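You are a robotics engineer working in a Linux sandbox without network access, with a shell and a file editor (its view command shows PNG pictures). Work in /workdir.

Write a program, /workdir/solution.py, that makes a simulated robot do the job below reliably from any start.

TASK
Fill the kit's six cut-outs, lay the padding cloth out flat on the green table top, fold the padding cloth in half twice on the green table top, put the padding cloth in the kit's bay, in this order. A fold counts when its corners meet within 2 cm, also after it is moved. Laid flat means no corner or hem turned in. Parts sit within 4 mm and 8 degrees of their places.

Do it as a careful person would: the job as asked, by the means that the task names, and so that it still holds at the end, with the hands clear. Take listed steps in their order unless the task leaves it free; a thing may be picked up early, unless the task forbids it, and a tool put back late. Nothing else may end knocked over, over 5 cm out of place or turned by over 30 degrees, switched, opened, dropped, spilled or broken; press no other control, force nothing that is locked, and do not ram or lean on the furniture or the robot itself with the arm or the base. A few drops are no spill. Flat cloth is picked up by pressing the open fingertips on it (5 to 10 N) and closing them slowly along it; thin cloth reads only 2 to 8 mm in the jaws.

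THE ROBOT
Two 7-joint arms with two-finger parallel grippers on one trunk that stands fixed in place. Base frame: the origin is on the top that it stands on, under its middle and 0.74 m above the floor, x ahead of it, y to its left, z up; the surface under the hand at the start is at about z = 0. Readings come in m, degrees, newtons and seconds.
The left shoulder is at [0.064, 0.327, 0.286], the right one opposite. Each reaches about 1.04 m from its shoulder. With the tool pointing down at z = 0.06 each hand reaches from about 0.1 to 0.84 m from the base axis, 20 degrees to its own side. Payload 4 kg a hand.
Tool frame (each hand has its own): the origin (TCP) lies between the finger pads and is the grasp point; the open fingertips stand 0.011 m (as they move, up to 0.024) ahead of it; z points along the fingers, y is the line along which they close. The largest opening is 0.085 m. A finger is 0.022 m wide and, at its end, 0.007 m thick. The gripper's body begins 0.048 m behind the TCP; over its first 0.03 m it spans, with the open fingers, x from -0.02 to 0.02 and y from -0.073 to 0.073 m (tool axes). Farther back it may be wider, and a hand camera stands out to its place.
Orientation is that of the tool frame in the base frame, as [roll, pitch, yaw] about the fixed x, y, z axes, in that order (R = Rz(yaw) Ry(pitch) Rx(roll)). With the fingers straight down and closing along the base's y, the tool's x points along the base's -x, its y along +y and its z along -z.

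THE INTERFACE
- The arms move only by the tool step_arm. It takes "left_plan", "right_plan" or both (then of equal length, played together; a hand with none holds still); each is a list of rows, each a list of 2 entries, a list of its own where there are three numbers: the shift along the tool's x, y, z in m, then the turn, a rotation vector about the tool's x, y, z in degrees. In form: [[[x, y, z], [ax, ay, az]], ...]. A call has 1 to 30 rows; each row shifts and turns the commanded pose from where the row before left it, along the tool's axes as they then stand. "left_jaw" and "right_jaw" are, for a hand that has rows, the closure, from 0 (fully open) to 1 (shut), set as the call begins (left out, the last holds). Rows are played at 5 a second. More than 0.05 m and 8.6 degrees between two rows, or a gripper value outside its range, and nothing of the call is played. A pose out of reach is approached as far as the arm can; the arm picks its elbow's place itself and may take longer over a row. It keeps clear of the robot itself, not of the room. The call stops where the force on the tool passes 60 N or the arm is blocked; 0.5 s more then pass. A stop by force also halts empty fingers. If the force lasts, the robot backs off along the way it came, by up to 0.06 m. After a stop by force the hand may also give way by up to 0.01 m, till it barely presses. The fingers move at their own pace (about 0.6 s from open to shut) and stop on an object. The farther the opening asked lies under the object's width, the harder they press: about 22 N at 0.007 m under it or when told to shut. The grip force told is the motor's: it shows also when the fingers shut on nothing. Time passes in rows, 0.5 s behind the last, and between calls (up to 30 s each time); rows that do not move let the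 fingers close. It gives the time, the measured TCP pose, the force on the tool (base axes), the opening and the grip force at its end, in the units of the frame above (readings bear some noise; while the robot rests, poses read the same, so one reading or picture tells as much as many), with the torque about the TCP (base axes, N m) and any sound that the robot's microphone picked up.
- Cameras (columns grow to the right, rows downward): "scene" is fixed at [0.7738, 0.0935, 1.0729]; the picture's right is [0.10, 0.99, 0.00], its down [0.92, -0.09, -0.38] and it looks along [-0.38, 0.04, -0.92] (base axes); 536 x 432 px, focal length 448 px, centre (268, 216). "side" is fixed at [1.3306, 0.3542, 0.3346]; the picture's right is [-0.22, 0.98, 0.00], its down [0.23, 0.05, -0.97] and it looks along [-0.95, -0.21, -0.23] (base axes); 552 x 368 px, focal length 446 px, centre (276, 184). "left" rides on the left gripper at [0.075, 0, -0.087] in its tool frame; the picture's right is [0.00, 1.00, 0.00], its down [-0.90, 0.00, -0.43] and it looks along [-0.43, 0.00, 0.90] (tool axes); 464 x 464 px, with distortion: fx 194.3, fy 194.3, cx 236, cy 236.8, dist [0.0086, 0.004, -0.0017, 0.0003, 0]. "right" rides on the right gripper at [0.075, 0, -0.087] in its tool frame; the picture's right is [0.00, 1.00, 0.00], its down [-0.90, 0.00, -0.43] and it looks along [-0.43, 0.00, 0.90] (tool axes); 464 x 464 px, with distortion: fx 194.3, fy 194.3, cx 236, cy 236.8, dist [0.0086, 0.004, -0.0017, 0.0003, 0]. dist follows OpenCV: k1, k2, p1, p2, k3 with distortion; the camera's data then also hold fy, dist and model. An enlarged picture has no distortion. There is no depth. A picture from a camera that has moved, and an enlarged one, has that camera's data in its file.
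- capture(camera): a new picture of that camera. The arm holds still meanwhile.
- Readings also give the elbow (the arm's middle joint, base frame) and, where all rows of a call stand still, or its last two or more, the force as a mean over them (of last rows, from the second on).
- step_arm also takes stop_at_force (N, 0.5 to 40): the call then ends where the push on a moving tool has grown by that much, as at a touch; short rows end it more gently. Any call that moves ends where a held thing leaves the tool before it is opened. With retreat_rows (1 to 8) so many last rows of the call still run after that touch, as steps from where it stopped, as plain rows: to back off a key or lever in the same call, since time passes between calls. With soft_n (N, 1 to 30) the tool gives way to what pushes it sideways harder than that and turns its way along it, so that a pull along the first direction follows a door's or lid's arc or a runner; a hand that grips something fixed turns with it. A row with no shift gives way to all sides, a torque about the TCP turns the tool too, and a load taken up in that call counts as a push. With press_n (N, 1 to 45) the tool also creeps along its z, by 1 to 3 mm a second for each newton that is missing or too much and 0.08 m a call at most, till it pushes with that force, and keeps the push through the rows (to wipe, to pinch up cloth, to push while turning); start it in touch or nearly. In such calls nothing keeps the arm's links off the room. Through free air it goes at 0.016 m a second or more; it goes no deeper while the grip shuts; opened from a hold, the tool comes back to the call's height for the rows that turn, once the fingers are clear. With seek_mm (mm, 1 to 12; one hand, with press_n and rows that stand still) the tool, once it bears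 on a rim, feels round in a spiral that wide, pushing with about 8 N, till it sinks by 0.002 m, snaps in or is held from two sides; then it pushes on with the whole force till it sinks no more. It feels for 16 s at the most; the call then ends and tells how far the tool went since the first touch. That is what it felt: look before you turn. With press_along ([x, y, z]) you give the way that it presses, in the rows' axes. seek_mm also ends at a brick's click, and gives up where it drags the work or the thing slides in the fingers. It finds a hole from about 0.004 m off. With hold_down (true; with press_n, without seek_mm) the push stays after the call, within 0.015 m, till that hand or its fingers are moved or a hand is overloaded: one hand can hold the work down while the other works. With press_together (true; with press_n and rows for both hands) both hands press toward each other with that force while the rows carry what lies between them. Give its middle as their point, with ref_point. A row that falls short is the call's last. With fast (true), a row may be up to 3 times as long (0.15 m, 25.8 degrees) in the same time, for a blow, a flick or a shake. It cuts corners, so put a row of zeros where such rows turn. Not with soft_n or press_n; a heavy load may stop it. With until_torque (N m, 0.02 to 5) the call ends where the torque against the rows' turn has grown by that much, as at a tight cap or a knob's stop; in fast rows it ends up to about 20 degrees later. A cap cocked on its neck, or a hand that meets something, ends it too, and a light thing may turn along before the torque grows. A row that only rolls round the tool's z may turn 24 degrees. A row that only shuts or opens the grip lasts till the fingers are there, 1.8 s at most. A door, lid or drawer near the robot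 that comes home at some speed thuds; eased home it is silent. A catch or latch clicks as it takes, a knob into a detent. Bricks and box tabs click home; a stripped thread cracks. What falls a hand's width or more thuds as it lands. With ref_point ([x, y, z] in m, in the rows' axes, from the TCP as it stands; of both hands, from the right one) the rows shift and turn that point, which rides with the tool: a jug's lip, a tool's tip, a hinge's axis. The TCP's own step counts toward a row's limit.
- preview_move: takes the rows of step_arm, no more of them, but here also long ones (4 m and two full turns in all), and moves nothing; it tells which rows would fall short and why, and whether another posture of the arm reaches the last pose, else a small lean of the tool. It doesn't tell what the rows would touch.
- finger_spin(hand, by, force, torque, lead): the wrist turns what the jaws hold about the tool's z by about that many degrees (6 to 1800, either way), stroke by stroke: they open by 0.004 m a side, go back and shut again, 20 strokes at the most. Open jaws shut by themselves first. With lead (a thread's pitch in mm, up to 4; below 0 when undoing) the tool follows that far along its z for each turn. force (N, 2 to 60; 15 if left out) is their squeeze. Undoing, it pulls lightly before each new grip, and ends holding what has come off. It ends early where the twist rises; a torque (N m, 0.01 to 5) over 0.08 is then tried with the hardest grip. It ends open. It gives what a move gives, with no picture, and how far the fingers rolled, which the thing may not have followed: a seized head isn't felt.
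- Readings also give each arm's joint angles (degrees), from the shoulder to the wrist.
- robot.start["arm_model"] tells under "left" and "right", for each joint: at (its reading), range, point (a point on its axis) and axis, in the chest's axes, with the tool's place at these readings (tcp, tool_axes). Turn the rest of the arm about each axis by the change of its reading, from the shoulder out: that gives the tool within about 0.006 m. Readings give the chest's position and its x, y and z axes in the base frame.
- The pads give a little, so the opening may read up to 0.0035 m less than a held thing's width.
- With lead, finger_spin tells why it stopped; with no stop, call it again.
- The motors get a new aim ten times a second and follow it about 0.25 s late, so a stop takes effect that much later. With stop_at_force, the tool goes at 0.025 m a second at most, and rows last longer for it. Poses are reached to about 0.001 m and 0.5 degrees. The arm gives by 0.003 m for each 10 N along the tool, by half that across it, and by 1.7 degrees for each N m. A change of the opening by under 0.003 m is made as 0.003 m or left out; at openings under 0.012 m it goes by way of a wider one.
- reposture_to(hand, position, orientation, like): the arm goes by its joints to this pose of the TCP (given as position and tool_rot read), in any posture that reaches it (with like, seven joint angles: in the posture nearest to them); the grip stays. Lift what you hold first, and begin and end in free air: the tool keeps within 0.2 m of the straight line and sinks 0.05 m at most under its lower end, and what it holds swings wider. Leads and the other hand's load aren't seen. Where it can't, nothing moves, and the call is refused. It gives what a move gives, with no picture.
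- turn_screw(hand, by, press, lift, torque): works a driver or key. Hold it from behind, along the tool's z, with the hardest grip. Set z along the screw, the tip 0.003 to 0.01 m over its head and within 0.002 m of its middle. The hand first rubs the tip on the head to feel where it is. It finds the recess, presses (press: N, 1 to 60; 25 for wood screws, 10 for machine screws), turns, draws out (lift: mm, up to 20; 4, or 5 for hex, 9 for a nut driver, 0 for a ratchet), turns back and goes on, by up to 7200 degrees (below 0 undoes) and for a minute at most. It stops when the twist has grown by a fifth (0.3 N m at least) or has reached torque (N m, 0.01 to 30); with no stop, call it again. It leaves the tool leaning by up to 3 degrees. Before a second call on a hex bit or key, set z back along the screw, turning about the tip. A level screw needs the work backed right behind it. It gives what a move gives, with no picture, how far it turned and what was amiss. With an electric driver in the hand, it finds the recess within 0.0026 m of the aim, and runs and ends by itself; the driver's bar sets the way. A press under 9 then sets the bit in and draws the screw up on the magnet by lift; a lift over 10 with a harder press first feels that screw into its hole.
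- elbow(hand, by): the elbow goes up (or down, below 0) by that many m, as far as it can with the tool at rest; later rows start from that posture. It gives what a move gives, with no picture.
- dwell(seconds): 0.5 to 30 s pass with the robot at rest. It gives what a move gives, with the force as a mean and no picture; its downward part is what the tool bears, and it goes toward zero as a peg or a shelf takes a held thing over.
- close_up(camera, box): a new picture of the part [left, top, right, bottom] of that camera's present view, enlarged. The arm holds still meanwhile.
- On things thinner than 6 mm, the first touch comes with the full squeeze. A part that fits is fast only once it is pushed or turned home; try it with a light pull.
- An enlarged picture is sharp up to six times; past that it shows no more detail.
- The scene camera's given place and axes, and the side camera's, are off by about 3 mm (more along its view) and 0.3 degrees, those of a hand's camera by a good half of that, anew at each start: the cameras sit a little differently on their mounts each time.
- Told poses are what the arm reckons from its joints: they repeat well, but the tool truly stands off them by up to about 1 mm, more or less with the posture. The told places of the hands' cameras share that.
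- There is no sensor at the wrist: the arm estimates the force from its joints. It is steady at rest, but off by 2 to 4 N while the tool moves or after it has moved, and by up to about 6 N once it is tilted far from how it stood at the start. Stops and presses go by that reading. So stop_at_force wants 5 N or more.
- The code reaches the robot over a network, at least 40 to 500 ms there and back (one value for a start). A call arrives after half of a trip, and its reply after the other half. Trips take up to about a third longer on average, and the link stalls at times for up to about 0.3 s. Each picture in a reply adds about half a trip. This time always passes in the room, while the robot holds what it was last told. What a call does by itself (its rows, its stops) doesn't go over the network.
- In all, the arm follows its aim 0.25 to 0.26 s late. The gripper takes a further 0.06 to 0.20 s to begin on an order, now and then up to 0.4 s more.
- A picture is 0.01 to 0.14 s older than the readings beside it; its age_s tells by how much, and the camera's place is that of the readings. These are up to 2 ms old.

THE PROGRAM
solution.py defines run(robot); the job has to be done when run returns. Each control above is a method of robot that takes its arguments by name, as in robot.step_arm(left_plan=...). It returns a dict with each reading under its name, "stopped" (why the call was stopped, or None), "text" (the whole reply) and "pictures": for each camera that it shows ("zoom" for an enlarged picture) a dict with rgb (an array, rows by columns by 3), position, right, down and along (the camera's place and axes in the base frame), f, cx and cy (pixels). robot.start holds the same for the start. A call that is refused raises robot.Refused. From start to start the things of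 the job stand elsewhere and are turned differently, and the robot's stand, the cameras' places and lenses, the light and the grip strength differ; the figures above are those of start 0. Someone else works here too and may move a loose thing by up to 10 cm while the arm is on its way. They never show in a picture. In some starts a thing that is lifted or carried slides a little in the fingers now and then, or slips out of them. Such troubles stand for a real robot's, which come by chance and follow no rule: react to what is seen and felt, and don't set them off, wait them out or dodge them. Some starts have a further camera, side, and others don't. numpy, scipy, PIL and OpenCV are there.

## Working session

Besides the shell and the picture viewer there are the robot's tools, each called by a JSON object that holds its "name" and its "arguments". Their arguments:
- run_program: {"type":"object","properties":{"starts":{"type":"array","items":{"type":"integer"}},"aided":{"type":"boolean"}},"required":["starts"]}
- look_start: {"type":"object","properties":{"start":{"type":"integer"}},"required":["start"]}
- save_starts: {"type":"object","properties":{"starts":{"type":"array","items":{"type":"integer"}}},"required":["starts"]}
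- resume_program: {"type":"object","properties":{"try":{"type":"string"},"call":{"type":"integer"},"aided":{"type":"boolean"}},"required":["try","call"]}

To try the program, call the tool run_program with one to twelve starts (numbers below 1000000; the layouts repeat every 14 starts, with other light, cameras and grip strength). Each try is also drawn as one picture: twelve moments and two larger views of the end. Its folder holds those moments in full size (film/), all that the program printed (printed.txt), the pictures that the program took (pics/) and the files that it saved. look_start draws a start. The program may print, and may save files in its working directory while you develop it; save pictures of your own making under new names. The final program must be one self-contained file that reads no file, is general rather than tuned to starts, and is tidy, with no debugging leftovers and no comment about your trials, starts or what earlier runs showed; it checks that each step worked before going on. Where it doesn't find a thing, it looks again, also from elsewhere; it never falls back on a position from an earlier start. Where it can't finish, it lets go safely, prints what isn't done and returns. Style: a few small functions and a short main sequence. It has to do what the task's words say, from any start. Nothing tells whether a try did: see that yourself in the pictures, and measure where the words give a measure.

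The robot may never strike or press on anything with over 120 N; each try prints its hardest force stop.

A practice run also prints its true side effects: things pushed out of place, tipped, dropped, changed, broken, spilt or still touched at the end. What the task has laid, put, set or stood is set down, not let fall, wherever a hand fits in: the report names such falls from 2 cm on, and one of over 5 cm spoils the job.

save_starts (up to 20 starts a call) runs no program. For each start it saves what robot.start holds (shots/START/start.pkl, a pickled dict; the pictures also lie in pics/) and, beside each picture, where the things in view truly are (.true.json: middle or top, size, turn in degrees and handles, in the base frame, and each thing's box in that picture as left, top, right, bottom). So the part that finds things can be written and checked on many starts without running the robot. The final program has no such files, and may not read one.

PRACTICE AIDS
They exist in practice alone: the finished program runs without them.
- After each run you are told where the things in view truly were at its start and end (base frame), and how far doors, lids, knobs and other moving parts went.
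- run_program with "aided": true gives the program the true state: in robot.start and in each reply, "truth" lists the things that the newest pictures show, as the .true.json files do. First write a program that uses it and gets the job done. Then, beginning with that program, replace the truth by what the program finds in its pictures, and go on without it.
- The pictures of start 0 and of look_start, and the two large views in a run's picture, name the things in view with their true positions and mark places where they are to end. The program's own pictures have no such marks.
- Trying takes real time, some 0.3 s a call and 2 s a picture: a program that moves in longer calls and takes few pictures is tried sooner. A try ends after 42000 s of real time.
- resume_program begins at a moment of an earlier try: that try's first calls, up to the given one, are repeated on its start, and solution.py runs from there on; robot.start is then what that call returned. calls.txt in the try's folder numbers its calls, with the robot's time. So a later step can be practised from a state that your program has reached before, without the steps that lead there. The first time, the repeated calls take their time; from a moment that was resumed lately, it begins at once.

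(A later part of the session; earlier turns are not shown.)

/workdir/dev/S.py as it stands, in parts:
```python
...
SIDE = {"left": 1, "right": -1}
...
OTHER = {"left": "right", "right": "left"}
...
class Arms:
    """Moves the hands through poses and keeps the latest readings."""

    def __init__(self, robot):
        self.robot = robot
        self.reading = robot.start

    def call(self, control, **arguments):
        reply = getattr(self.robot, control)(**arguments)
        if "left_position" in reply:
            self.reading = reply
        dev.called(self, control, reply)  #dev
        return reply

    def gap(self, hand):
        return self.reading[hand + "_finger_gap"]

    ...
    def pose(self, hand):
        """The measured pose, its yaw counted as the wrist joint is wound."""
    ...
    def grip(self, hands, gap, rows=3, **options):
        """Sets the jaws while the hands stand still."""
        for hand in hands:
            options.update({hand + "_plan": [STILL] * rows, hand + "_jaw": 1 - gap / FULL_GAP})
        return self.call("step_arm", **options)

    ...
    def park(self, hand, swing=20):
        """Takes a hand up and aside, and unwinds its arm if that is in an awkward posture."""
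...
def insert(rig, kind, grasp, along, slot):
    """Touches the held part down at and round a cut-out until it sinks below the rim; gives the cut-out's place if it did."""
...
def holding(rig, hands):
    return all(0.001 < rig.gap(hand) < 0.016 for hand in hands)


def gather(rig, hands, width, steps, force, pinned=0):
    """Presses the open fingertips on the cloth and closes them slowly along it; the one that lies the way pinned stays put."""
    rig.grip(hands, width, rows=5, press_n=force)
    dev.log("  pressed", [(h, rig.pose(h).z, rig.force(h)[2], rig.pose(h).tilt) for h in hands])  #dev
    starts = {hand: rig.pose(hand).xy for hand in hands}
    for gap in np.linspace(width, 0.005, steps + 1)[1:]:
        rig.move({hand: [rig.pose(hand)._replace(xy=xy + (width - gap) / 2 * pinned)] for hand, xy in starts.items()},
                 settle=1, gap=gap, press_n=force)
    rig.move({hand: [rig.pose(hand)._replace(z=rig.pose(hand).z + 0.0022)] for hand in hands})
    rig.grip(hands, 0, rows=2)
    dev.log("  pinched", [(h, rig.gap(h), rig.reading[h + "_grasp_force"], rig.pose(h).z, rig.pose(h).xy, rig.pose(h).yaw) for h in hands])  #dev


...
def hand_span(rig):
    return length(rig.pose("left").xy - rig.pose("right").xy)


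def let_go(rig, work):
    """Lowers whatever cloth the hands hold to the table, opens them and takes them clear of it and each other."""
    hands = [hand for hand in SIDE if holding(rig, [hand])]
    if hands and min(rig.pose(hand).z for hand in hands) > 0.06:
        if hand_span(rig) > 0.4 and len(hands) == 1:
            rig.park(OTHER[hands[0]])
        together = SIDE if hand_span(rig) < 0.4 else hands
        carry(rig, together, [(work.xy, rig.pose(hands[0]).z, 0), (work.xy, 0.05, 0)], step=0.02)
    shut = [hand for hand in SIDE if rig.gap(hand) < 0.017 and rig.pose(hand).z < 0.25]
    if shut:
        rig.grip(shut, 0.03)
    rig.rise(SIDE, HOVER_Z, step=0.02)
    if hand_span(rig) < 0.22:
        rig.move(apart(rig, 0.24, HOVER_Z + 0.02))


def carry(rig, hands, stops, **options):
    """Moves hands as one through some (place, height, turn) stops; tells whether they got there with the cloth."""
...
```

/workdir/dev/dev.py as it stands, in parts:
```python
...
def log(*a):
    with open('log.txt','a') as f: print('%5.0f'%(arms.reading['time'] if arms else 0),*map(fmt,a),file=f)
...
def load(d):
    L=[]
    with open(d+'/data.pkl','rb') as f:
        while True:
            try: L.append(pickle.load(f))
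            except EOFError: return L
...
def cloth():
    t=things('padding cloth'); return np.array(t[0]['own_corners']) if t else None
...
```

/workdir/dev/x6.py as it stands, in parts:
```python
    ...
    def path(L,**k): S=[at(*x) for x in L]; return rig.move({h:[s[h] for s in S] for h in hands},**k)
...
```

```bash
cd /workdir; cat src/b_eyes.py; cat dev/t21.py dev/seq.py dev/sm.sh
```

```text
# ---------------------------------------------------------------- pictures

CAMERA = (0.075, 0, -0.087)


class Picture:
    """A camera picture with its place in the room; colours are relative to the table's green."""

    def __init__(self, data, green=1.0):
        self.rgb = (np.asarray(data["rgb"], np.float32) + 2) / np.float32(green)
        self.position = np.array(data["position"])
        self.axes = np.array([data["right"], data["down"], data["along"]]).T
        self.focal = np.array([data["f"], data.get("fy") or data["f"]])
        self.centre = np.array([data["cx"], data["cy"]])
        self.dist = data.get("dist")

    def pixels(self, points):
        seen = (np.asarray(points, float) - self.position) @ self.axes
        flat = seen[..., :2] / np.maximum(seen[..., 2:], 1e-3)
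        if self.dist is not None:
            k1, k2, p1, p2, k3 = self.dist
            x, y = np.clip(flat[..., 0], -3, 3), np.clip(flat[..., 1], -3, 3)
            r = x * x + y * y
            scale = 1 + r * (k1 + r * (k2 + r * k3))
            flat = np.stack([x * scale + 2 * p1 * x * y + p2 * (r + 2 * x * x),
                             y * scale + 2 * p2 * x * y + p1 * (r + 2 * y * y)], -1)
        return self.centre + self.focal * flat

    def colours(self, points, blur=0.8):
        """The log colours at a grid of points; NaN where the picture does not show them."""
        uv = np.clip(self.pixels(points), -9, 9999).astype(np.float32)
        image = np.log(cv2.GaussianBlur(self.rgb, (0, 0), blur))
        return cv2.remap(image, uv[..., 0], uv[..., 1], cv2.INTER_LINEAR, borderValue=[np.nan] * 3)


class Plan:
    """A picture redrawn as seen from above, on a level plane; rows run along y, columns along x."""

    def __init__(self, picture, centre, half, cell, z=0.0):
        self.cell, self.z = cell, z
        steps = np.arange(-round(half / cell), round(half / cell) + 1) * cell
        self.xy = np.asarray(centre) + np.dstack(np.meshgrid(steps, steps))
        red, green, blue = np.moveaxis(picture.colours(raised(self.xy, z)), -1, 0)
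        self.seen = np.isfinite(green)
        self.light, self.red, self.blue = green, red - green, blue - green

    def mask(self, colour):
        red, blue = self.red, self.blue
        return {"green": (abs(red) < 0.16) & (abs(blue) < 0.2),
                "orange": (red > 0.78) & (blue < -0.3),
                "red": (red > 0.7) & (blue > -0.3),
                "pink": (red > 0.42) & (blue > -0.15),
                "yellow": (red > 0.25) & (red < 0.78) & (blue < -0.22),
                "grey": (red > 0.1) & (red < 0.5) & (abs(blue - 0.15) < 0.2) & (self.light > -0.5),
                "blue": (blue > 0.35) & (red < 0.25)}[colour]

    def disc(self, radius):
        size = 2 * round(radius / self.cell) + 1
        return cv2.getStructuringElement(cv2.MORPH_ELLIPSE, (size, size))

    def grown(self, mask, by):
        return cv2.dilate(mask.astype(np.uint8), self.disc(by)) > 0

    def blobs(self, mask, bridge):
        """The mask's connected patches, largest first, with gaps up to bridge closed."""
        closed = cv2.morphologyEx(mask.astype(np.uint8), cv2.MORPH_CLOSE, self.disc(bridge / 2))
        _, labels, stats, _ = cv2.connectedComponentsWithStats(closed)
        return [labels == 1 + i for i in np.argsort(-stats[1:, 4])[:40]]

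    def matches(self, feature, shapes, yaws, margin=0.002):
        """Yields the score, place and yaw of each match of some (polygon, value) pairs, best first."""
        radius = max(length(shape).max() for shape, _ in shapes)
        size = int(np.ceil((radius + margin) / self.cell))
        feature = np.nan_to_num(feature.astype(np.float32))
        feature += np.float32(0.01) * (np.indices(feature.shape).sum(0) % 2)
        best, best_yaw = -1, 0
        for yaw in yaws:
            drawing = np.zeros((2 * size + 1,) * 2, np.float32)
            for shape, value in shapes:
                corners = np.round((turned(shape, yaw) / self.cell + size) * 16).astype(np.int32)
                cv2.fillPoly(drawing, [corners], value, shift=4)
            scores = cv2.matchTemplate(feature, cv2.GaussianBlur(drawing, (0, 0), 1), cv2.TM_CCOEFF_NORMED)
            best, best_yaw = np.maximum(best, scores), np.where(scores > best, yaw, best_yaw)
        places = self.xy[size:-size, size:-size]
        while True:
            cell = np.unravel_index(best.argmax(), best.shape)
            yield best[cell], places[cell], best_yaw[cell]
            best[length(places - places[cell]) < 1.5 * radius] = -1

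    def within(self, polygon):
        corners = np.round((polygon - self.xy[0, 0]) / self.cell).astype(np.int32)
        return cv2.fillPoly(np.zeros(self.seen.shape, np.uint8), [corners], 1) > 0


class Rig(Arms):
    """The arms together with the cameras on their hands."""

    def __init__(self, robot):
        super().__init__(robot)
        self.green = {}
        self.bias = {hand: np.zeros(2) for hand in SIDE}

    def picture(self, hand, point=None, radius=None):
        """A hand camera's whole view, or an enlargement of what lies round a point."""
        pose = self.pose(hand)
        rotation = tool_rotation(pose.yaw, pose.tilt)
        if point is None:
            data = self.call("capture", camera=hand)["pictures"][hand]
        else:
            x, y, z = (rotation.inv().apply(point + raised(circle(radius), 0) - raised(pose.xy, pose.z)) - CAMERA).T
            rim = (236, 236.8) + 194.3 * (np.array([y, -0.903 * x - 0.43 * z]) / np.maximum(0.903 * z - 0.43 * x, 0.03)).T
            frame = np.r_[np.clip(rim.min(0), 0, 424), np.clip(rim.max(0), 40, 464)]
            data = self.call("close_up", camera=hand, box=frame.tolist())["pictures"]["zoom"]
        picture = Picture(data, self.green.get(hand, 1.0))
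        picture.position -= raised(turned(self.bias[hand], pose.yaw), 0)
        return picture

    def look(self, hand, point, yaw, radius, above=0.072, aside=0.0, step=0.045):
        """Brings a hand's camera over a point and takes an enlarged picture of it."""
        there = Pose(point[:2] + (0.055 - aside) * unit(yaw), point[2] + above, yaw)
        if length(np.hstack(self.pose(hand))[:4] - np.hstack(there[:3])) > 0.002:
            self.travel(hand, there, step=step, settle=1)
        self.balance(hand)
        return self.picture(hand, point, radius)

    def balance(self, hand):
        """Learns how a camera sees the table's green; tells whether that is known."""
        if hand not in self.green:
            rgb = cv2.GaussianBlur(self.picture(hand).rgb, (0, 0), 1.5).reshape(-1, 3)
            green = (rgb[:, 0] < 0.9 * rgb[:, 1]) & (rgb[:, 2] < rgb[:, 1]) & (rgb[:, 1] > 25)
            if green.mean() > 0.03:
                self.green[hand] = np.median(rgb[green], 0)
        return hand in self.green


def edge_samples(polygon, spacing=0.002):
    """Points along a counter-clockwise polygon's sides, and the outward normals there."""
    points, normals = [], []
    for start, end in zip(polygon, np.roll(polygon, -1, 0)):
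        count = max(round(length(end - start) / spacing) - 1, 1)
        points += list(np.linspace(start, end, count + 2)[1:-1])
        normals += [unit(heading(end - start) - 90)] * count
    return np.array(points), np.array(normals)


def fit_edges(picture, edges, xy, yaw, top, foot, faint):
    """Shifts and turns an upright shape onto its outline; also tells the share of it that fits."""
    for span in (0.004, 0.0022, 0.0022):
        arms, normals = turned(edges[0], yaw), turned(edges[1], yaw)
        facing = np.sum((picture.position[:2] - xy - arms) * normals, 1) > 0
        offsets = np.arange(span, -span, -0.0001)
        grid = np.concatenate([(xy + arms)[:, None] + offsets[:, None] * normals[:, None],
                               np.where(facing, foot, top)[:, None, None] + 0 * offsets[:, None]], 2)
        colours = np.nan_to_num(picture.colours(grid, blur=1.3))
        change = length(colours[:, 6:] - colours[:, :-6])
        peaks = (change[:, 1:-1] >= change[:, :-2]) & (change[:, 1:-1] > change[:, 2:])
        peaks &= change[:, 1:-1] > np.maximum(faint * change.max(1, keepdims=True), 0.09)
        found, out = peaks.any(1), offsets[4 + peaks.argmax(1)]
        moves = np.c_[normals, cross(arms, normals) / 0.03, np.ones(len(out))]
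        model = np.vstack([moves[found], np.diag([0.01, 0.01, 0.3, 1])])
        wanted = np.r_[out[found], 0, 0, 0, 0] * 1000
        shift = least_squares(lambda p: model @ p - wanted, np.zeros(4),
                              loss="cauchy", f_scale=span * 120).x / 1000
        xy, yaw = xy + shift[:2], yaw + np.degrees(shift[2] / 0.03)
    return xy, yaw, np.mean(found & (abs(moves @ shift - out) < 0.0007))
# effect of each corner stroke
import sys,glob,re; sys.path.insert(0,'/workdir/dev')
from S import *
R={}
for a in sys.argv[1:]:
  for d in sorted(glob.glob('/workdir/runs/'+a),key=lambda d:int(d.split('start')[-1])):
    views=[r for r in dev.load(d) if r['tag']=='cloth' and r['outline'] is not None]
    def st(r,k):
        o=r['outline']; F=frame(o); T=o[np.argmax(o@(F-F.mean(0)).T,0)]
        C=np.array([t for t in r['truth'] if t['name']=='padding cloth'][0]['own_corners']); i=length(F-C[k,:2]).argmin()
        return '%d/%d/%d'%(1000*length(F[i]-C[k,:2]),1000*length(F[i]-T[i]),1000*C[k,2])
    L=open(d+'/log.txt').read().split('\n'); chain={}; out=[]
    times=[int(l.split()[0]) for l in L if 'survey area' in l.lower()]
    for l in L:
        if 'SURVEY' in l:
            out+=['c%d %s'%(k,v) for k,v in chain.items()]; chain={}
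        m=re.search(r'^ *(\d+) +# (iron|unroll|flip|wipe)\w* c(\d)',l)
        if m:
            t,k=int(m[1]),int(m[3]); tb=max(x for x in times if x<=t); ta=min([x for x in times if x>t],default=None)
            if ta is None: continue
            b=min(views,key=lambda r:abs(r['reading']['time']-tb)); a_=min(views,key=lambda r:abs(r['reading']['time']-ta))
            chain[k]=chain.get(k,'t%d '%tb+st(b,k))+' %s '%m[2][0]+st(a_,k)
    out+=['c%d %s'%(k,v) for k,v in chain.items()]
    print(d.split('/')[-1]); print('\n'.join('   '+o for o in out))
import sys,re,glob
for a in sys.argv[1:]:
  for d in sorted(glob.glob('/workdir/runs/'+a),key=lambda d:int(d.split('start')[-1])):
    o=[]
    for l in open(d+'/log.txt'):
        if 'SURVEY' in l: o.append('%s[%s]'%(re.search(r'area 0?\.?([\d.]+)',l)[1],l.split()[0]) if len(o)%12==0 else re.search(r'area 0?\.?([\d.]+)',l)[1])
        elif re.search(r'\d hem \[',l): o.append('H')
        elif re.search(r'\d take ',l): o.append('T')
        elif 'trailing' in l: o.append('t')
        elif 'iron_corner' in l: o.append('i')
        elif 'unroll_corner' in l: o.append('u')
        elif 'stretched' in l: o.append('s')
        elif 'FLAT' in l: o.append('FLAT')
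        elif 'RESULT' in l: o.append('<'+l.split('RESULT')[1].strip().replace(' max','')+'>')
        elif 'short' in l: o.append('!')
        elif 'stopped' in l: o.append('X')
    print(d.split('/')[-1],' '.join(o)); print()
#!/bin/bash
# sm.sh RUN [pattern] : compact summary of the cloth stage
for d in $(ls -d /workdir/runs/$1_* | sort -t t -k3 -n); do echo "== $(basename $d) $(tail -1 $d/calls.txt) $(tail -1 $d/printed.txt | cut -c1-150)"; grep -E "${2:-FAILED|CLOTH|SURVEY|RESULT|short|stopped|FLAT|real}" $d/log.txt | sed -E 's/(\([-0-9]+ [-0-9]+ [-0-9]+\) ){4}//' | cut -c1-${3:-130}; done
```

```bash
cd /workdir; python3 - <<'E'
import re
def sub(f,a,b):
    s=open(f).read(); assert s.count(a)==1,(f,a,s.count(a)); open(f,'w').write(s.replace(a,b))
A,E,F,G,H,I=['src/%s.py'%n for n in('a_core','e_shape','f_hands','g_spread','h_fold','i_main')]
sub(A,'''    """Moves the hands through poses and keeps the latest readings."""
''','''    """Moves the hands through poses; keeps the latest readings, and which hands have shut on cloth."""
''')
sub(A,'''        self.reading = robot.start
''','''        self.reading = robot.start
        self.laden = set()
''')
sub(A,'''            self.reading = reply
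''','''            self.reading = reply
        self.laden = {hand for hand in self.laden if arguments.get(hand + "_jaw", 1) == 1}
''')
sub(F,'0.001 < rig.gap(hand) < 0.016','0.0004 < rig.gap(hand) < 0.016')
sub(F,'''    rig.grip(hands, 0, rows=2)
''','''    rig.grip(hands, 0, rows=2)
    rig.laden.update(hands)
''')
sub(F,'''    hands = [hand for hand in SIDE if holding(rig, [hand])]
    if hands and min(rig.pose(hand).z for hand in hands) > 0.06:
        if hand_span(rig) > 0.4 and len(hands) == 1:
            rig.park(OTHER[hands[0]])
        together = SIDE if hand_span(rig) < 0.4 else hands
        carry(rig, together, [(work.xy, rig.pose(hands[0]).z, 0), (work.xy, 0.05, 0)], step=0.02)
    shut = [hand for hand in SIDE if rig.gap(hand) < 0.017 and rig.pose(hand).z < 0.25]
    if shut:
        rig.grip(shut, 0.03)
''','''    hands = sorted(rig.laden)
    height = max((rig.pose(hand).z for hand in hands), default=0)
    if height > 0.07:
        dev.log("LOWERING", hands, height)  #dev
        if len(hands) == 1:
            rig.park(OTHER[hands[0]], 40)
        for z in min(height, 0.33), 0.05:
            carry(rig, hands, [(work.xy, z, 0)], step=0.02)
    if hands:
        rig.grip(hands, 0.03)
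''')
E
grep -h "pinched \[" runs/095_*/log.txt | grep -oE "\[(left|right) [-0-9.e]+ " | awk '{print $2}' | sort -g | head -20 | tr '\n' ' '; echo; grep -hE " gaps? " runs/095_*/log.txt | grep -oE "[-0-9.e]+\]?$|\[[-0-9.e]+ " | tr -d '[] ' | sort -g | head -40 | tr '\n' ' '
python3 - <<'E'
import sys; sys.path.insert(0,'/workdir/dev')
import dev,glob,numpy as np
G=[]
for d in glob.glob('/workdir/runs/095_*')[:4]:
    for r in dev.load(d):
        if r['tag']=='cloth': G.append(r['reading'][r['hand']+'_finger_gap'])
print(np.unique(G,return_counts=True))
E
for s in 30 31 36; do echo == $s; grep -nE "RESULT|CHECK|BAY|# in |pinched \[\[left [^]]*\] [-0-9.]+\]\]$" runs/095_start$s/log.txt | tail -22 | cut -c1-200; done
```

```text
0 0 0 0 0 0 0 0 0 0 0 0 0 0 0 0 0 0 0 0.0007 
0.0009 0.0009 0.0012 0.0015 0.0015 0.0015 0.0015 0.0016 0.0016 0.0016 0.0016 0.0016 0.0016 0.0016 0.0017 0.0017 0.0017 0.0017 0.0017 0.0017 0.0017 0.0018 0.0018 0.0018 0.0018 0.0019 0.0019 0.0019 0.0019 0.0019 0.0019 0.0019 0.0019 0.0019 0.0019 0.0019 0.0019 0.0019 0.0019 0.0019 (array([0.    , 0.03  , 0.0301, 0.0304, 0.0305]), array([113,   3,   1,   3,   1]))
== 30
362: 2243   pinched [[left 0.0048 4.3 0.0272 [0.3447 0.1574] 269.5]]
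370: 2297 RESULT fold2 max 34
372: 2297 CHECK excess [ 1. 16.  4.  8.] astray 7 missing [1 2 8 8] calls 1067
375: 2318   pinched [[left 0 16.9 0.0271 [0.3193 0.0399] 222.3]]
377: 2331   pinched [[left 0 16.8 0.0273 [0.3197 0.04  ] 222.2]]
378: 2355 BAY margins [-370. -121.] [421. 153.]
379: 2355 RESULT fold2 max 34
381: 2355 CHECK excess [ 2. 19.  4.  6.] astray 6 missing [2 3 9 7] calls 1103
383: 2373   pinched [[left 0 16.8 0.027 [0.3098 0.0424] 221.4]]
385: 2392   pinched [[left 0 5.4 0.027 [0.3101 0.0407] 222]]
386: 2414 BAY margins [-371. -117.] [421. 149.]
387: 2414 RESULT fold2 max 35
389: 2414 CHECK excess [ 3. 20.  4.  6.] astray 7 missing [2 2 9 7] calls 1137
392: 2434   pinched [[left 0 16.6 0.0299 [0.3223 0.0414] 221.9]]
394: 2448   pinched [[left 0 16.7 0.0269 [0.3214 0.0421] 221.9]]
395: 2470 BAY margins [-371. -128.] [422. 160.]
396: 2470 RESULT fold2 max 34
398: 2470 CHECK excess [ 3. 19.  5.  6.] astray 7 missing [2 2 9 6] calls 1171
419: 2618   pinched [[left 0.0036 6.4 0.0262 [0.3262 0.041 ] 125.3]]
449: 2809   pinched [[left 0.0031 20.5 0.0261 [0.6248 0.5468] 189.3]]
463: 2887   pinched [[left 0.0024 20.9 0.026 [0.3299 0.1179] 90.9]]
480: 2988   pinched [[left 0.0024 21.1 0.0257 [0.2307 0.0617] 91.2]]
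== 31
334: 2159 RESULT fold1 [8 16]
336: 2159 CHECK excess [6. 4. 6. 4.] astray 6 missing [1 1 2 6] calls 1075
339: 2183   pinched [[left 0.0031 39.6 0.0269 [0.2539 0.0027] 180.2]]
347: 2237 RESULT fold2 max 15
349: 2237 CHECK excess [7. 2. 3. 9.] astray 2 missing [1 2 3 1] calls 1117
354: 2263   pinched [[left 0.0059 7.3 0.0287 [ 0.3049 -0.0504] 270]]
356: 2276   # in (144 469 18) (146 483 10) (143 470 5) (151 468 16) open 0.25 top 0.032 sides [16 14 14 7] diag [13 17]
358: 2291 BAY margins [22. 22.] [27. 15.]
359: 2291 RESULT fold2 max 16
361: 2291 CHECK excess [7. 3. 5. 7.] astray 14 missing [20 2 2 2] calls 1142
366: 2331   pinched [[left 0.0059 5.8 0.0306 [0.1556 0.6027] 315.8]]
392: 2497   pinched [[left 0.0016 39.6 0.0254 [0.3301 0.0576] 88.2]]
436: 2824 RESULT fold1 [8 15]
438: 2824 CHECK excess [5. 4. 5. 3.] astray 4 missing [1 5 1 6] calls 1393
441: 2849   pinched [[left 0.0031 40 0.0267 [0.2487 0.0002] 178]]
449: 2902 RESULT fold2 max 22
451: 2902 CHECK excess [-0.  9. 10.  6.] astray 5 missing [1 2 6 5] calls 1435
454: 2923   pinched [[left 0.002 39.5 0.0271 [ 0.306  -0.0457] 271.8]]
456: 2936   # in (146 457 5) (158 454 11) (146 466 5) (141 472 10) open 0.26 top 0.033 sides [14 18 9 17] diag [9 25]
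459: 2955 BAY margins [15. 19.] [28. 16.]
460: 2955 RESULT fold2 max 23
462: 2955 CHECK excess [ 4. 14. 12.  9.] astray 13 missing [18 6 10 7] calls 1461
== 36
143:  720 BAY margins [-377. -120.] [423. 155.]
144:  720 RESULT fold2 max 20
146:  720 CHECK excess [ 2. 12. 14.  6.] astray 8 missing [1 4 9 10] calls 400
148:  736   pinched [[left 0 28.6 0.0272 [0.3086 0.0379] 221.6]]
150:  748   pinched [[left 0 29.3 0.0267 [0.3092 0.0365] 221.4]]
151:  768 BAY margins [-376. -117.] [423. 153.]
152:  768 RESULT fold2 max 21
154:  768 CHECK excess [ 3. 11. 14.  7.] astray 8 missing [2 3 10 9] calls 434
156:  784   pinched [[left 0.0015 35.6 0.0268 [0.3213 0.0393] 222.5]]
158:  806 BAY margins [-16. -14.] [25. 23.]
163:  832   pinched [[left 0.0025 35.7 0.0308 [0.6196 0.3808] 196.8]]
177:  915   pinched [[left 0.004 35.4 0.0278 [0.3465 0.0403] 74.8]]
295: 1741 RESULT fold1 [10 13]
297: 1741 CHECK excess [5. 5. 8. 2.] astray 7 missing [1 0 11 4] calls 932
300: 1769   pinched [[left 0.0025 36 0.0271 [0.3435 0.1586] 271.2]]
308: 1821 RESULT fold2 max 17
310: 1821 CHECK excess [5. 7. 6. 6.] astray 7 missing [10 2 3 2] calls 974
314: 1845   pinched [[left 0.0065 6.6 0.0274 [0.3242 0.0383] 224.1]]
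316: 1855   # in (569 -52 16) (571 -54 11) (569 -49 19) (569 -55 19) open 0.25 top 0.029 sides [6 10 6 4] diag [5 9]
318: 1867 BAY margins [19. 16.] [28. 21.]
319: 1867 RESULT fold2 max 10
321: 1867 CHECK excess [ 3. 11.  8.  6.] astray 6 missing [9 2 3 4] calls 999
```

```bash
cd /workdir; grep -nE "." runs/095_start36/log.txt | sed -n '128,160p' | cut -c1-220; cat dev/vw.py; grep -hE "pinched \[\[left [^]]*\] [-0-9.]+\]\]$" -A2 runs/09[0-5]_*/log.txt | grep -B2 -E "# in |BAY" | grep -E "pinched \[" | awk '{print $4}' | tr '\n' ' '
```

```text
128:  619   pressed [[right 0.0236 7.9 [ 0.0105 -0.2998]]]
129:  633   pinched [[right 0.0065 3.9 0.0267 [0.3455 0.0262] 271.8]]
130:  635   # pinched (163 -136 16) (331 -314 1) (349 -319 1) (165 -133 3) open 0.42 top 0.053 sides [245 18 261 14] diag [260 245]
131:  641   gaps [0.0043 0.004]
132:  641   # hang (176 -431 45) (162 -480 62) (175 -467 34) (179 -445 34) open 0.07 top 0.196 sides [54 33 23 18] diag [38 48]
133:  649   # laid (170 -333 1) (163 -325 4) (168 -339 4) (177 -339 1) open 0.25 top 0.032 sides [11 16 9 9] diag [7 20]
134:  652   # released (171 -332 1) (163 -323 5) (169 -339 4) (177 -338 1) open 0.27 top 0.02 sides [13 17 8 8] diag [7 20]
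135:  669 RESULT fold2 max 20
136:  669   # folded (171 -332 1) (163 -323 5) (169 -339 4) (177 -338 1) open 0.27 top 0.02 sides [13 17 8 8] diag [7 20]
137:  669 CHECK excess [ 2. 12. 14.  7.] astray 8 missing [1 4 9 11] calls 364
138:  672 tray 0.7555 [0.597 0.318] 45
139:  680   pressed [[left 0.0252 8.1 [-0.4035  0.3118]]]
140:  687   pinched [[left 0 29.8 0.0272 [0.3147 0.0368] 221]]
141:  692   pressed [[left 0.025 8.8 [-0.6955  0.1904]]]
142:  700   pinched [[left 0 28.7 0.0269 [0.316  0.0356] 220.8]]
143:  720 BAY margins [-377. -120.] [423. 155.]
144:  720 RESULT fold2 max 20
145:  720   # folded (171 -332 1) (163 -323 5) (169 -339 4) (177 -337 1) open 0.28 top 0.021 sides [13 17 9 8] diag [7 20]
146:  720 CHECK excess [ 2. 12. 14.  6.] astray 8 missing [1 4 9 10] calls 400
147:  728   pressed [[left 0.0253 8.9 [-0.2645  0.3   ]]]
148:  736   pinched [[left 0 28.6 0.0272 [0.3086 0.0379] 221.6]]
149:  741   pressed [[left 0.0248 9.3 [-0.3403  0.2327]]]
150:  748   pinched [[left 0 29.3 0.0267 [0.3092 0.0365] 221.4]]
151:  768 BAY margins [-376. -117.] [423. 153.]
152:  768 RESULT fold2 max 21
153:  768   # folded (171 -330 1) (164 -320 5) (170 -335 4) (178 -335 1) open 0.28 top 0.022 sides [13 17 9 9] diag [7 21]
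154:  768 CHECK excess [ 3. 11. 14.  7.] astray 8 missing [2 3 10 9] calls 434
155:  777   pressed [[left 0.025 7.3 [-0.1228  0.43  ]]]
156:  784   pinched [[left 0.0015 35.6 0.0268 [0.3213 0.0393] 222.5]]
157:  784   # pinched (168 -334 1) (161 -324 5) (165 -341 4) (173 -340 1) open 0.26 top 0.038 sides [13 18 8 8] diag [7 21]
158:  806 BAY margins [-16. -14.] [25. 23.]
159:  818   # SURVEY area 0.26 (530 -94 5) (550 -92 12) (529 -100 18) (529 -102 12) open 0.26 top 0.034 sides [22 24 6 10] diag [14 23]
160:  818 hem cost inf
# vw.py COLS SIZE [tags] run...   montage of kept cloth views
import sys; sys.path.insert(0,'/workdir/dev')
from S import *
import glob,os
def tile(r,size,name):
    if r['tag']=='peek':
        im=np.asarray(r['pic']['rgb']); h,w=im.shape[:2]; k=size/max(h,w); o=np.zeros((size,size,3),np.uint8); im=cv2.resize(im,(int(w*k),int(h*k)),interpolation=cv2.INTER_AREA); o[:im.shape[0],:im.shape[1]]=im
    else:
        p=Picture(r['pic']); c=r['c']; half=r['half']
        if r.get('outline') is not None and os.environ.get('FIT','1')=='1':
            c=middle(r['outline']); half=length(r['outline']-c).max()+0.025
        g=np.dstack(np.meshgrid(np.arange(size),np.arange(size)))*(2*half/size)-half
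        xy=c+np.dstack([g[...,1],g[...,0]])   # x down, y right
        o=np.exp(np.nan_to_num(p.colours(raised(xy,r.get('z',0.002)),0.4))); o=np.clip(o*215/np.percentile(o[...,0],97),0,255).astype(np.uint8).copy()
        px=lambda q:tuple(np.round((np.array(q[:2])-c+half)[::-1]*size/2/half).astype(int).tolist())
        if r.get('outline') is not None and os.environ.get('OUT','1')=='1':
            for q in r['outline'][::4]: cv2.circle(o,px(q),0,(0,0,255),-1)
            for k in corners(r['outline']): cv2.circle(o,px(k.tip),2,(0,255,255),-1)
        for t in r['truth'] or []:
            if t['name']=='padding cloth':
                for i,q in enumerate(t['own_corners']): cv2.circle(o,px(q),1,(255,0,0),-1); cv2.putText(o,str(i),px(q),0,0.4,(255,0,0),1)
    cv2.putText(o,'%s t%d'%(name,r['reading']['time']),(2,11),0,0.4,(255,255,255),1); return o
cols,size,tags=int(sys.argv[1]),int(sys.argv[2]),sys.argv[3].split(',')
T=[]
for a in sys.argv[4:]:
    a,_,sl=a.partition('@')
    for d in sorted(glob.glob('/workdir/runs/'+a),key=lambda d:(d.split('_start')[0],int(d.split('start')[-1]))):
        L=[r for r in dev.load(d) if r['tag'] in tags]
        if sl: L=eval('L[%s]'%sl); L=L if isinstance(L,list) else [L]
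        T+=[tile(r,size,d.split('start')[-1]) for r in L]
        if os.environ.get('ROW'): T+=[T[0]*0]*(-len(T)%cols)
T+=[T[0]*0]*(-len(T)%cols)
dev.save('/workdir/dev/m1.png',np.vstack([np.hstack(T[i:i+cols]) for i in range(0,len(T),cols)]))
0.0052 0.004 0 0.0064 0.0041 0.0041 0.0096 0 0 0 0.0059 0.002 0.0048 0.0059 0 0 0.0015 0.0065 0.0059 0.0109 
```

```bash
cd /workdir; python3 - <<'E'
import sys; sys.path.insert(0,'/workdir/dev')
import dev,glob,numpy as np
for s in (30,31,36):
    L=[r for r in dev.load('/workdir/runs/095_start%d'%s) if r['tag']=='cloth']
    print(s,[(i,int(r['reading']['time'])) for i,r in enumerate(L) if r['half']<0.2])
E
```

```text
30 [(20, 1198), (29, 1592), (45, 2297), (46, 2347), (48, 2406), (50, 2463)]
31 [(12, 1077), (42, 2236), (43, 2291), (61, 2902), (62, 2954)]
36 [(11, 669), (12, 714), (14, 761), (16, 806), (44, 1821), (45, 1866)]
```

```bash
cd /workdir; python3 dev/vw.py 4 300 cloth '095_start30@45' '095_start30@47' '095_start36@11' '095_start36@16' '095_start31@42' '095_start31@43' '095_start31@61' '095_start31@62' '095_start36@44' '095_start36@45' '095_start30@20' '095_start30@29'
```

```text
(no output)
```

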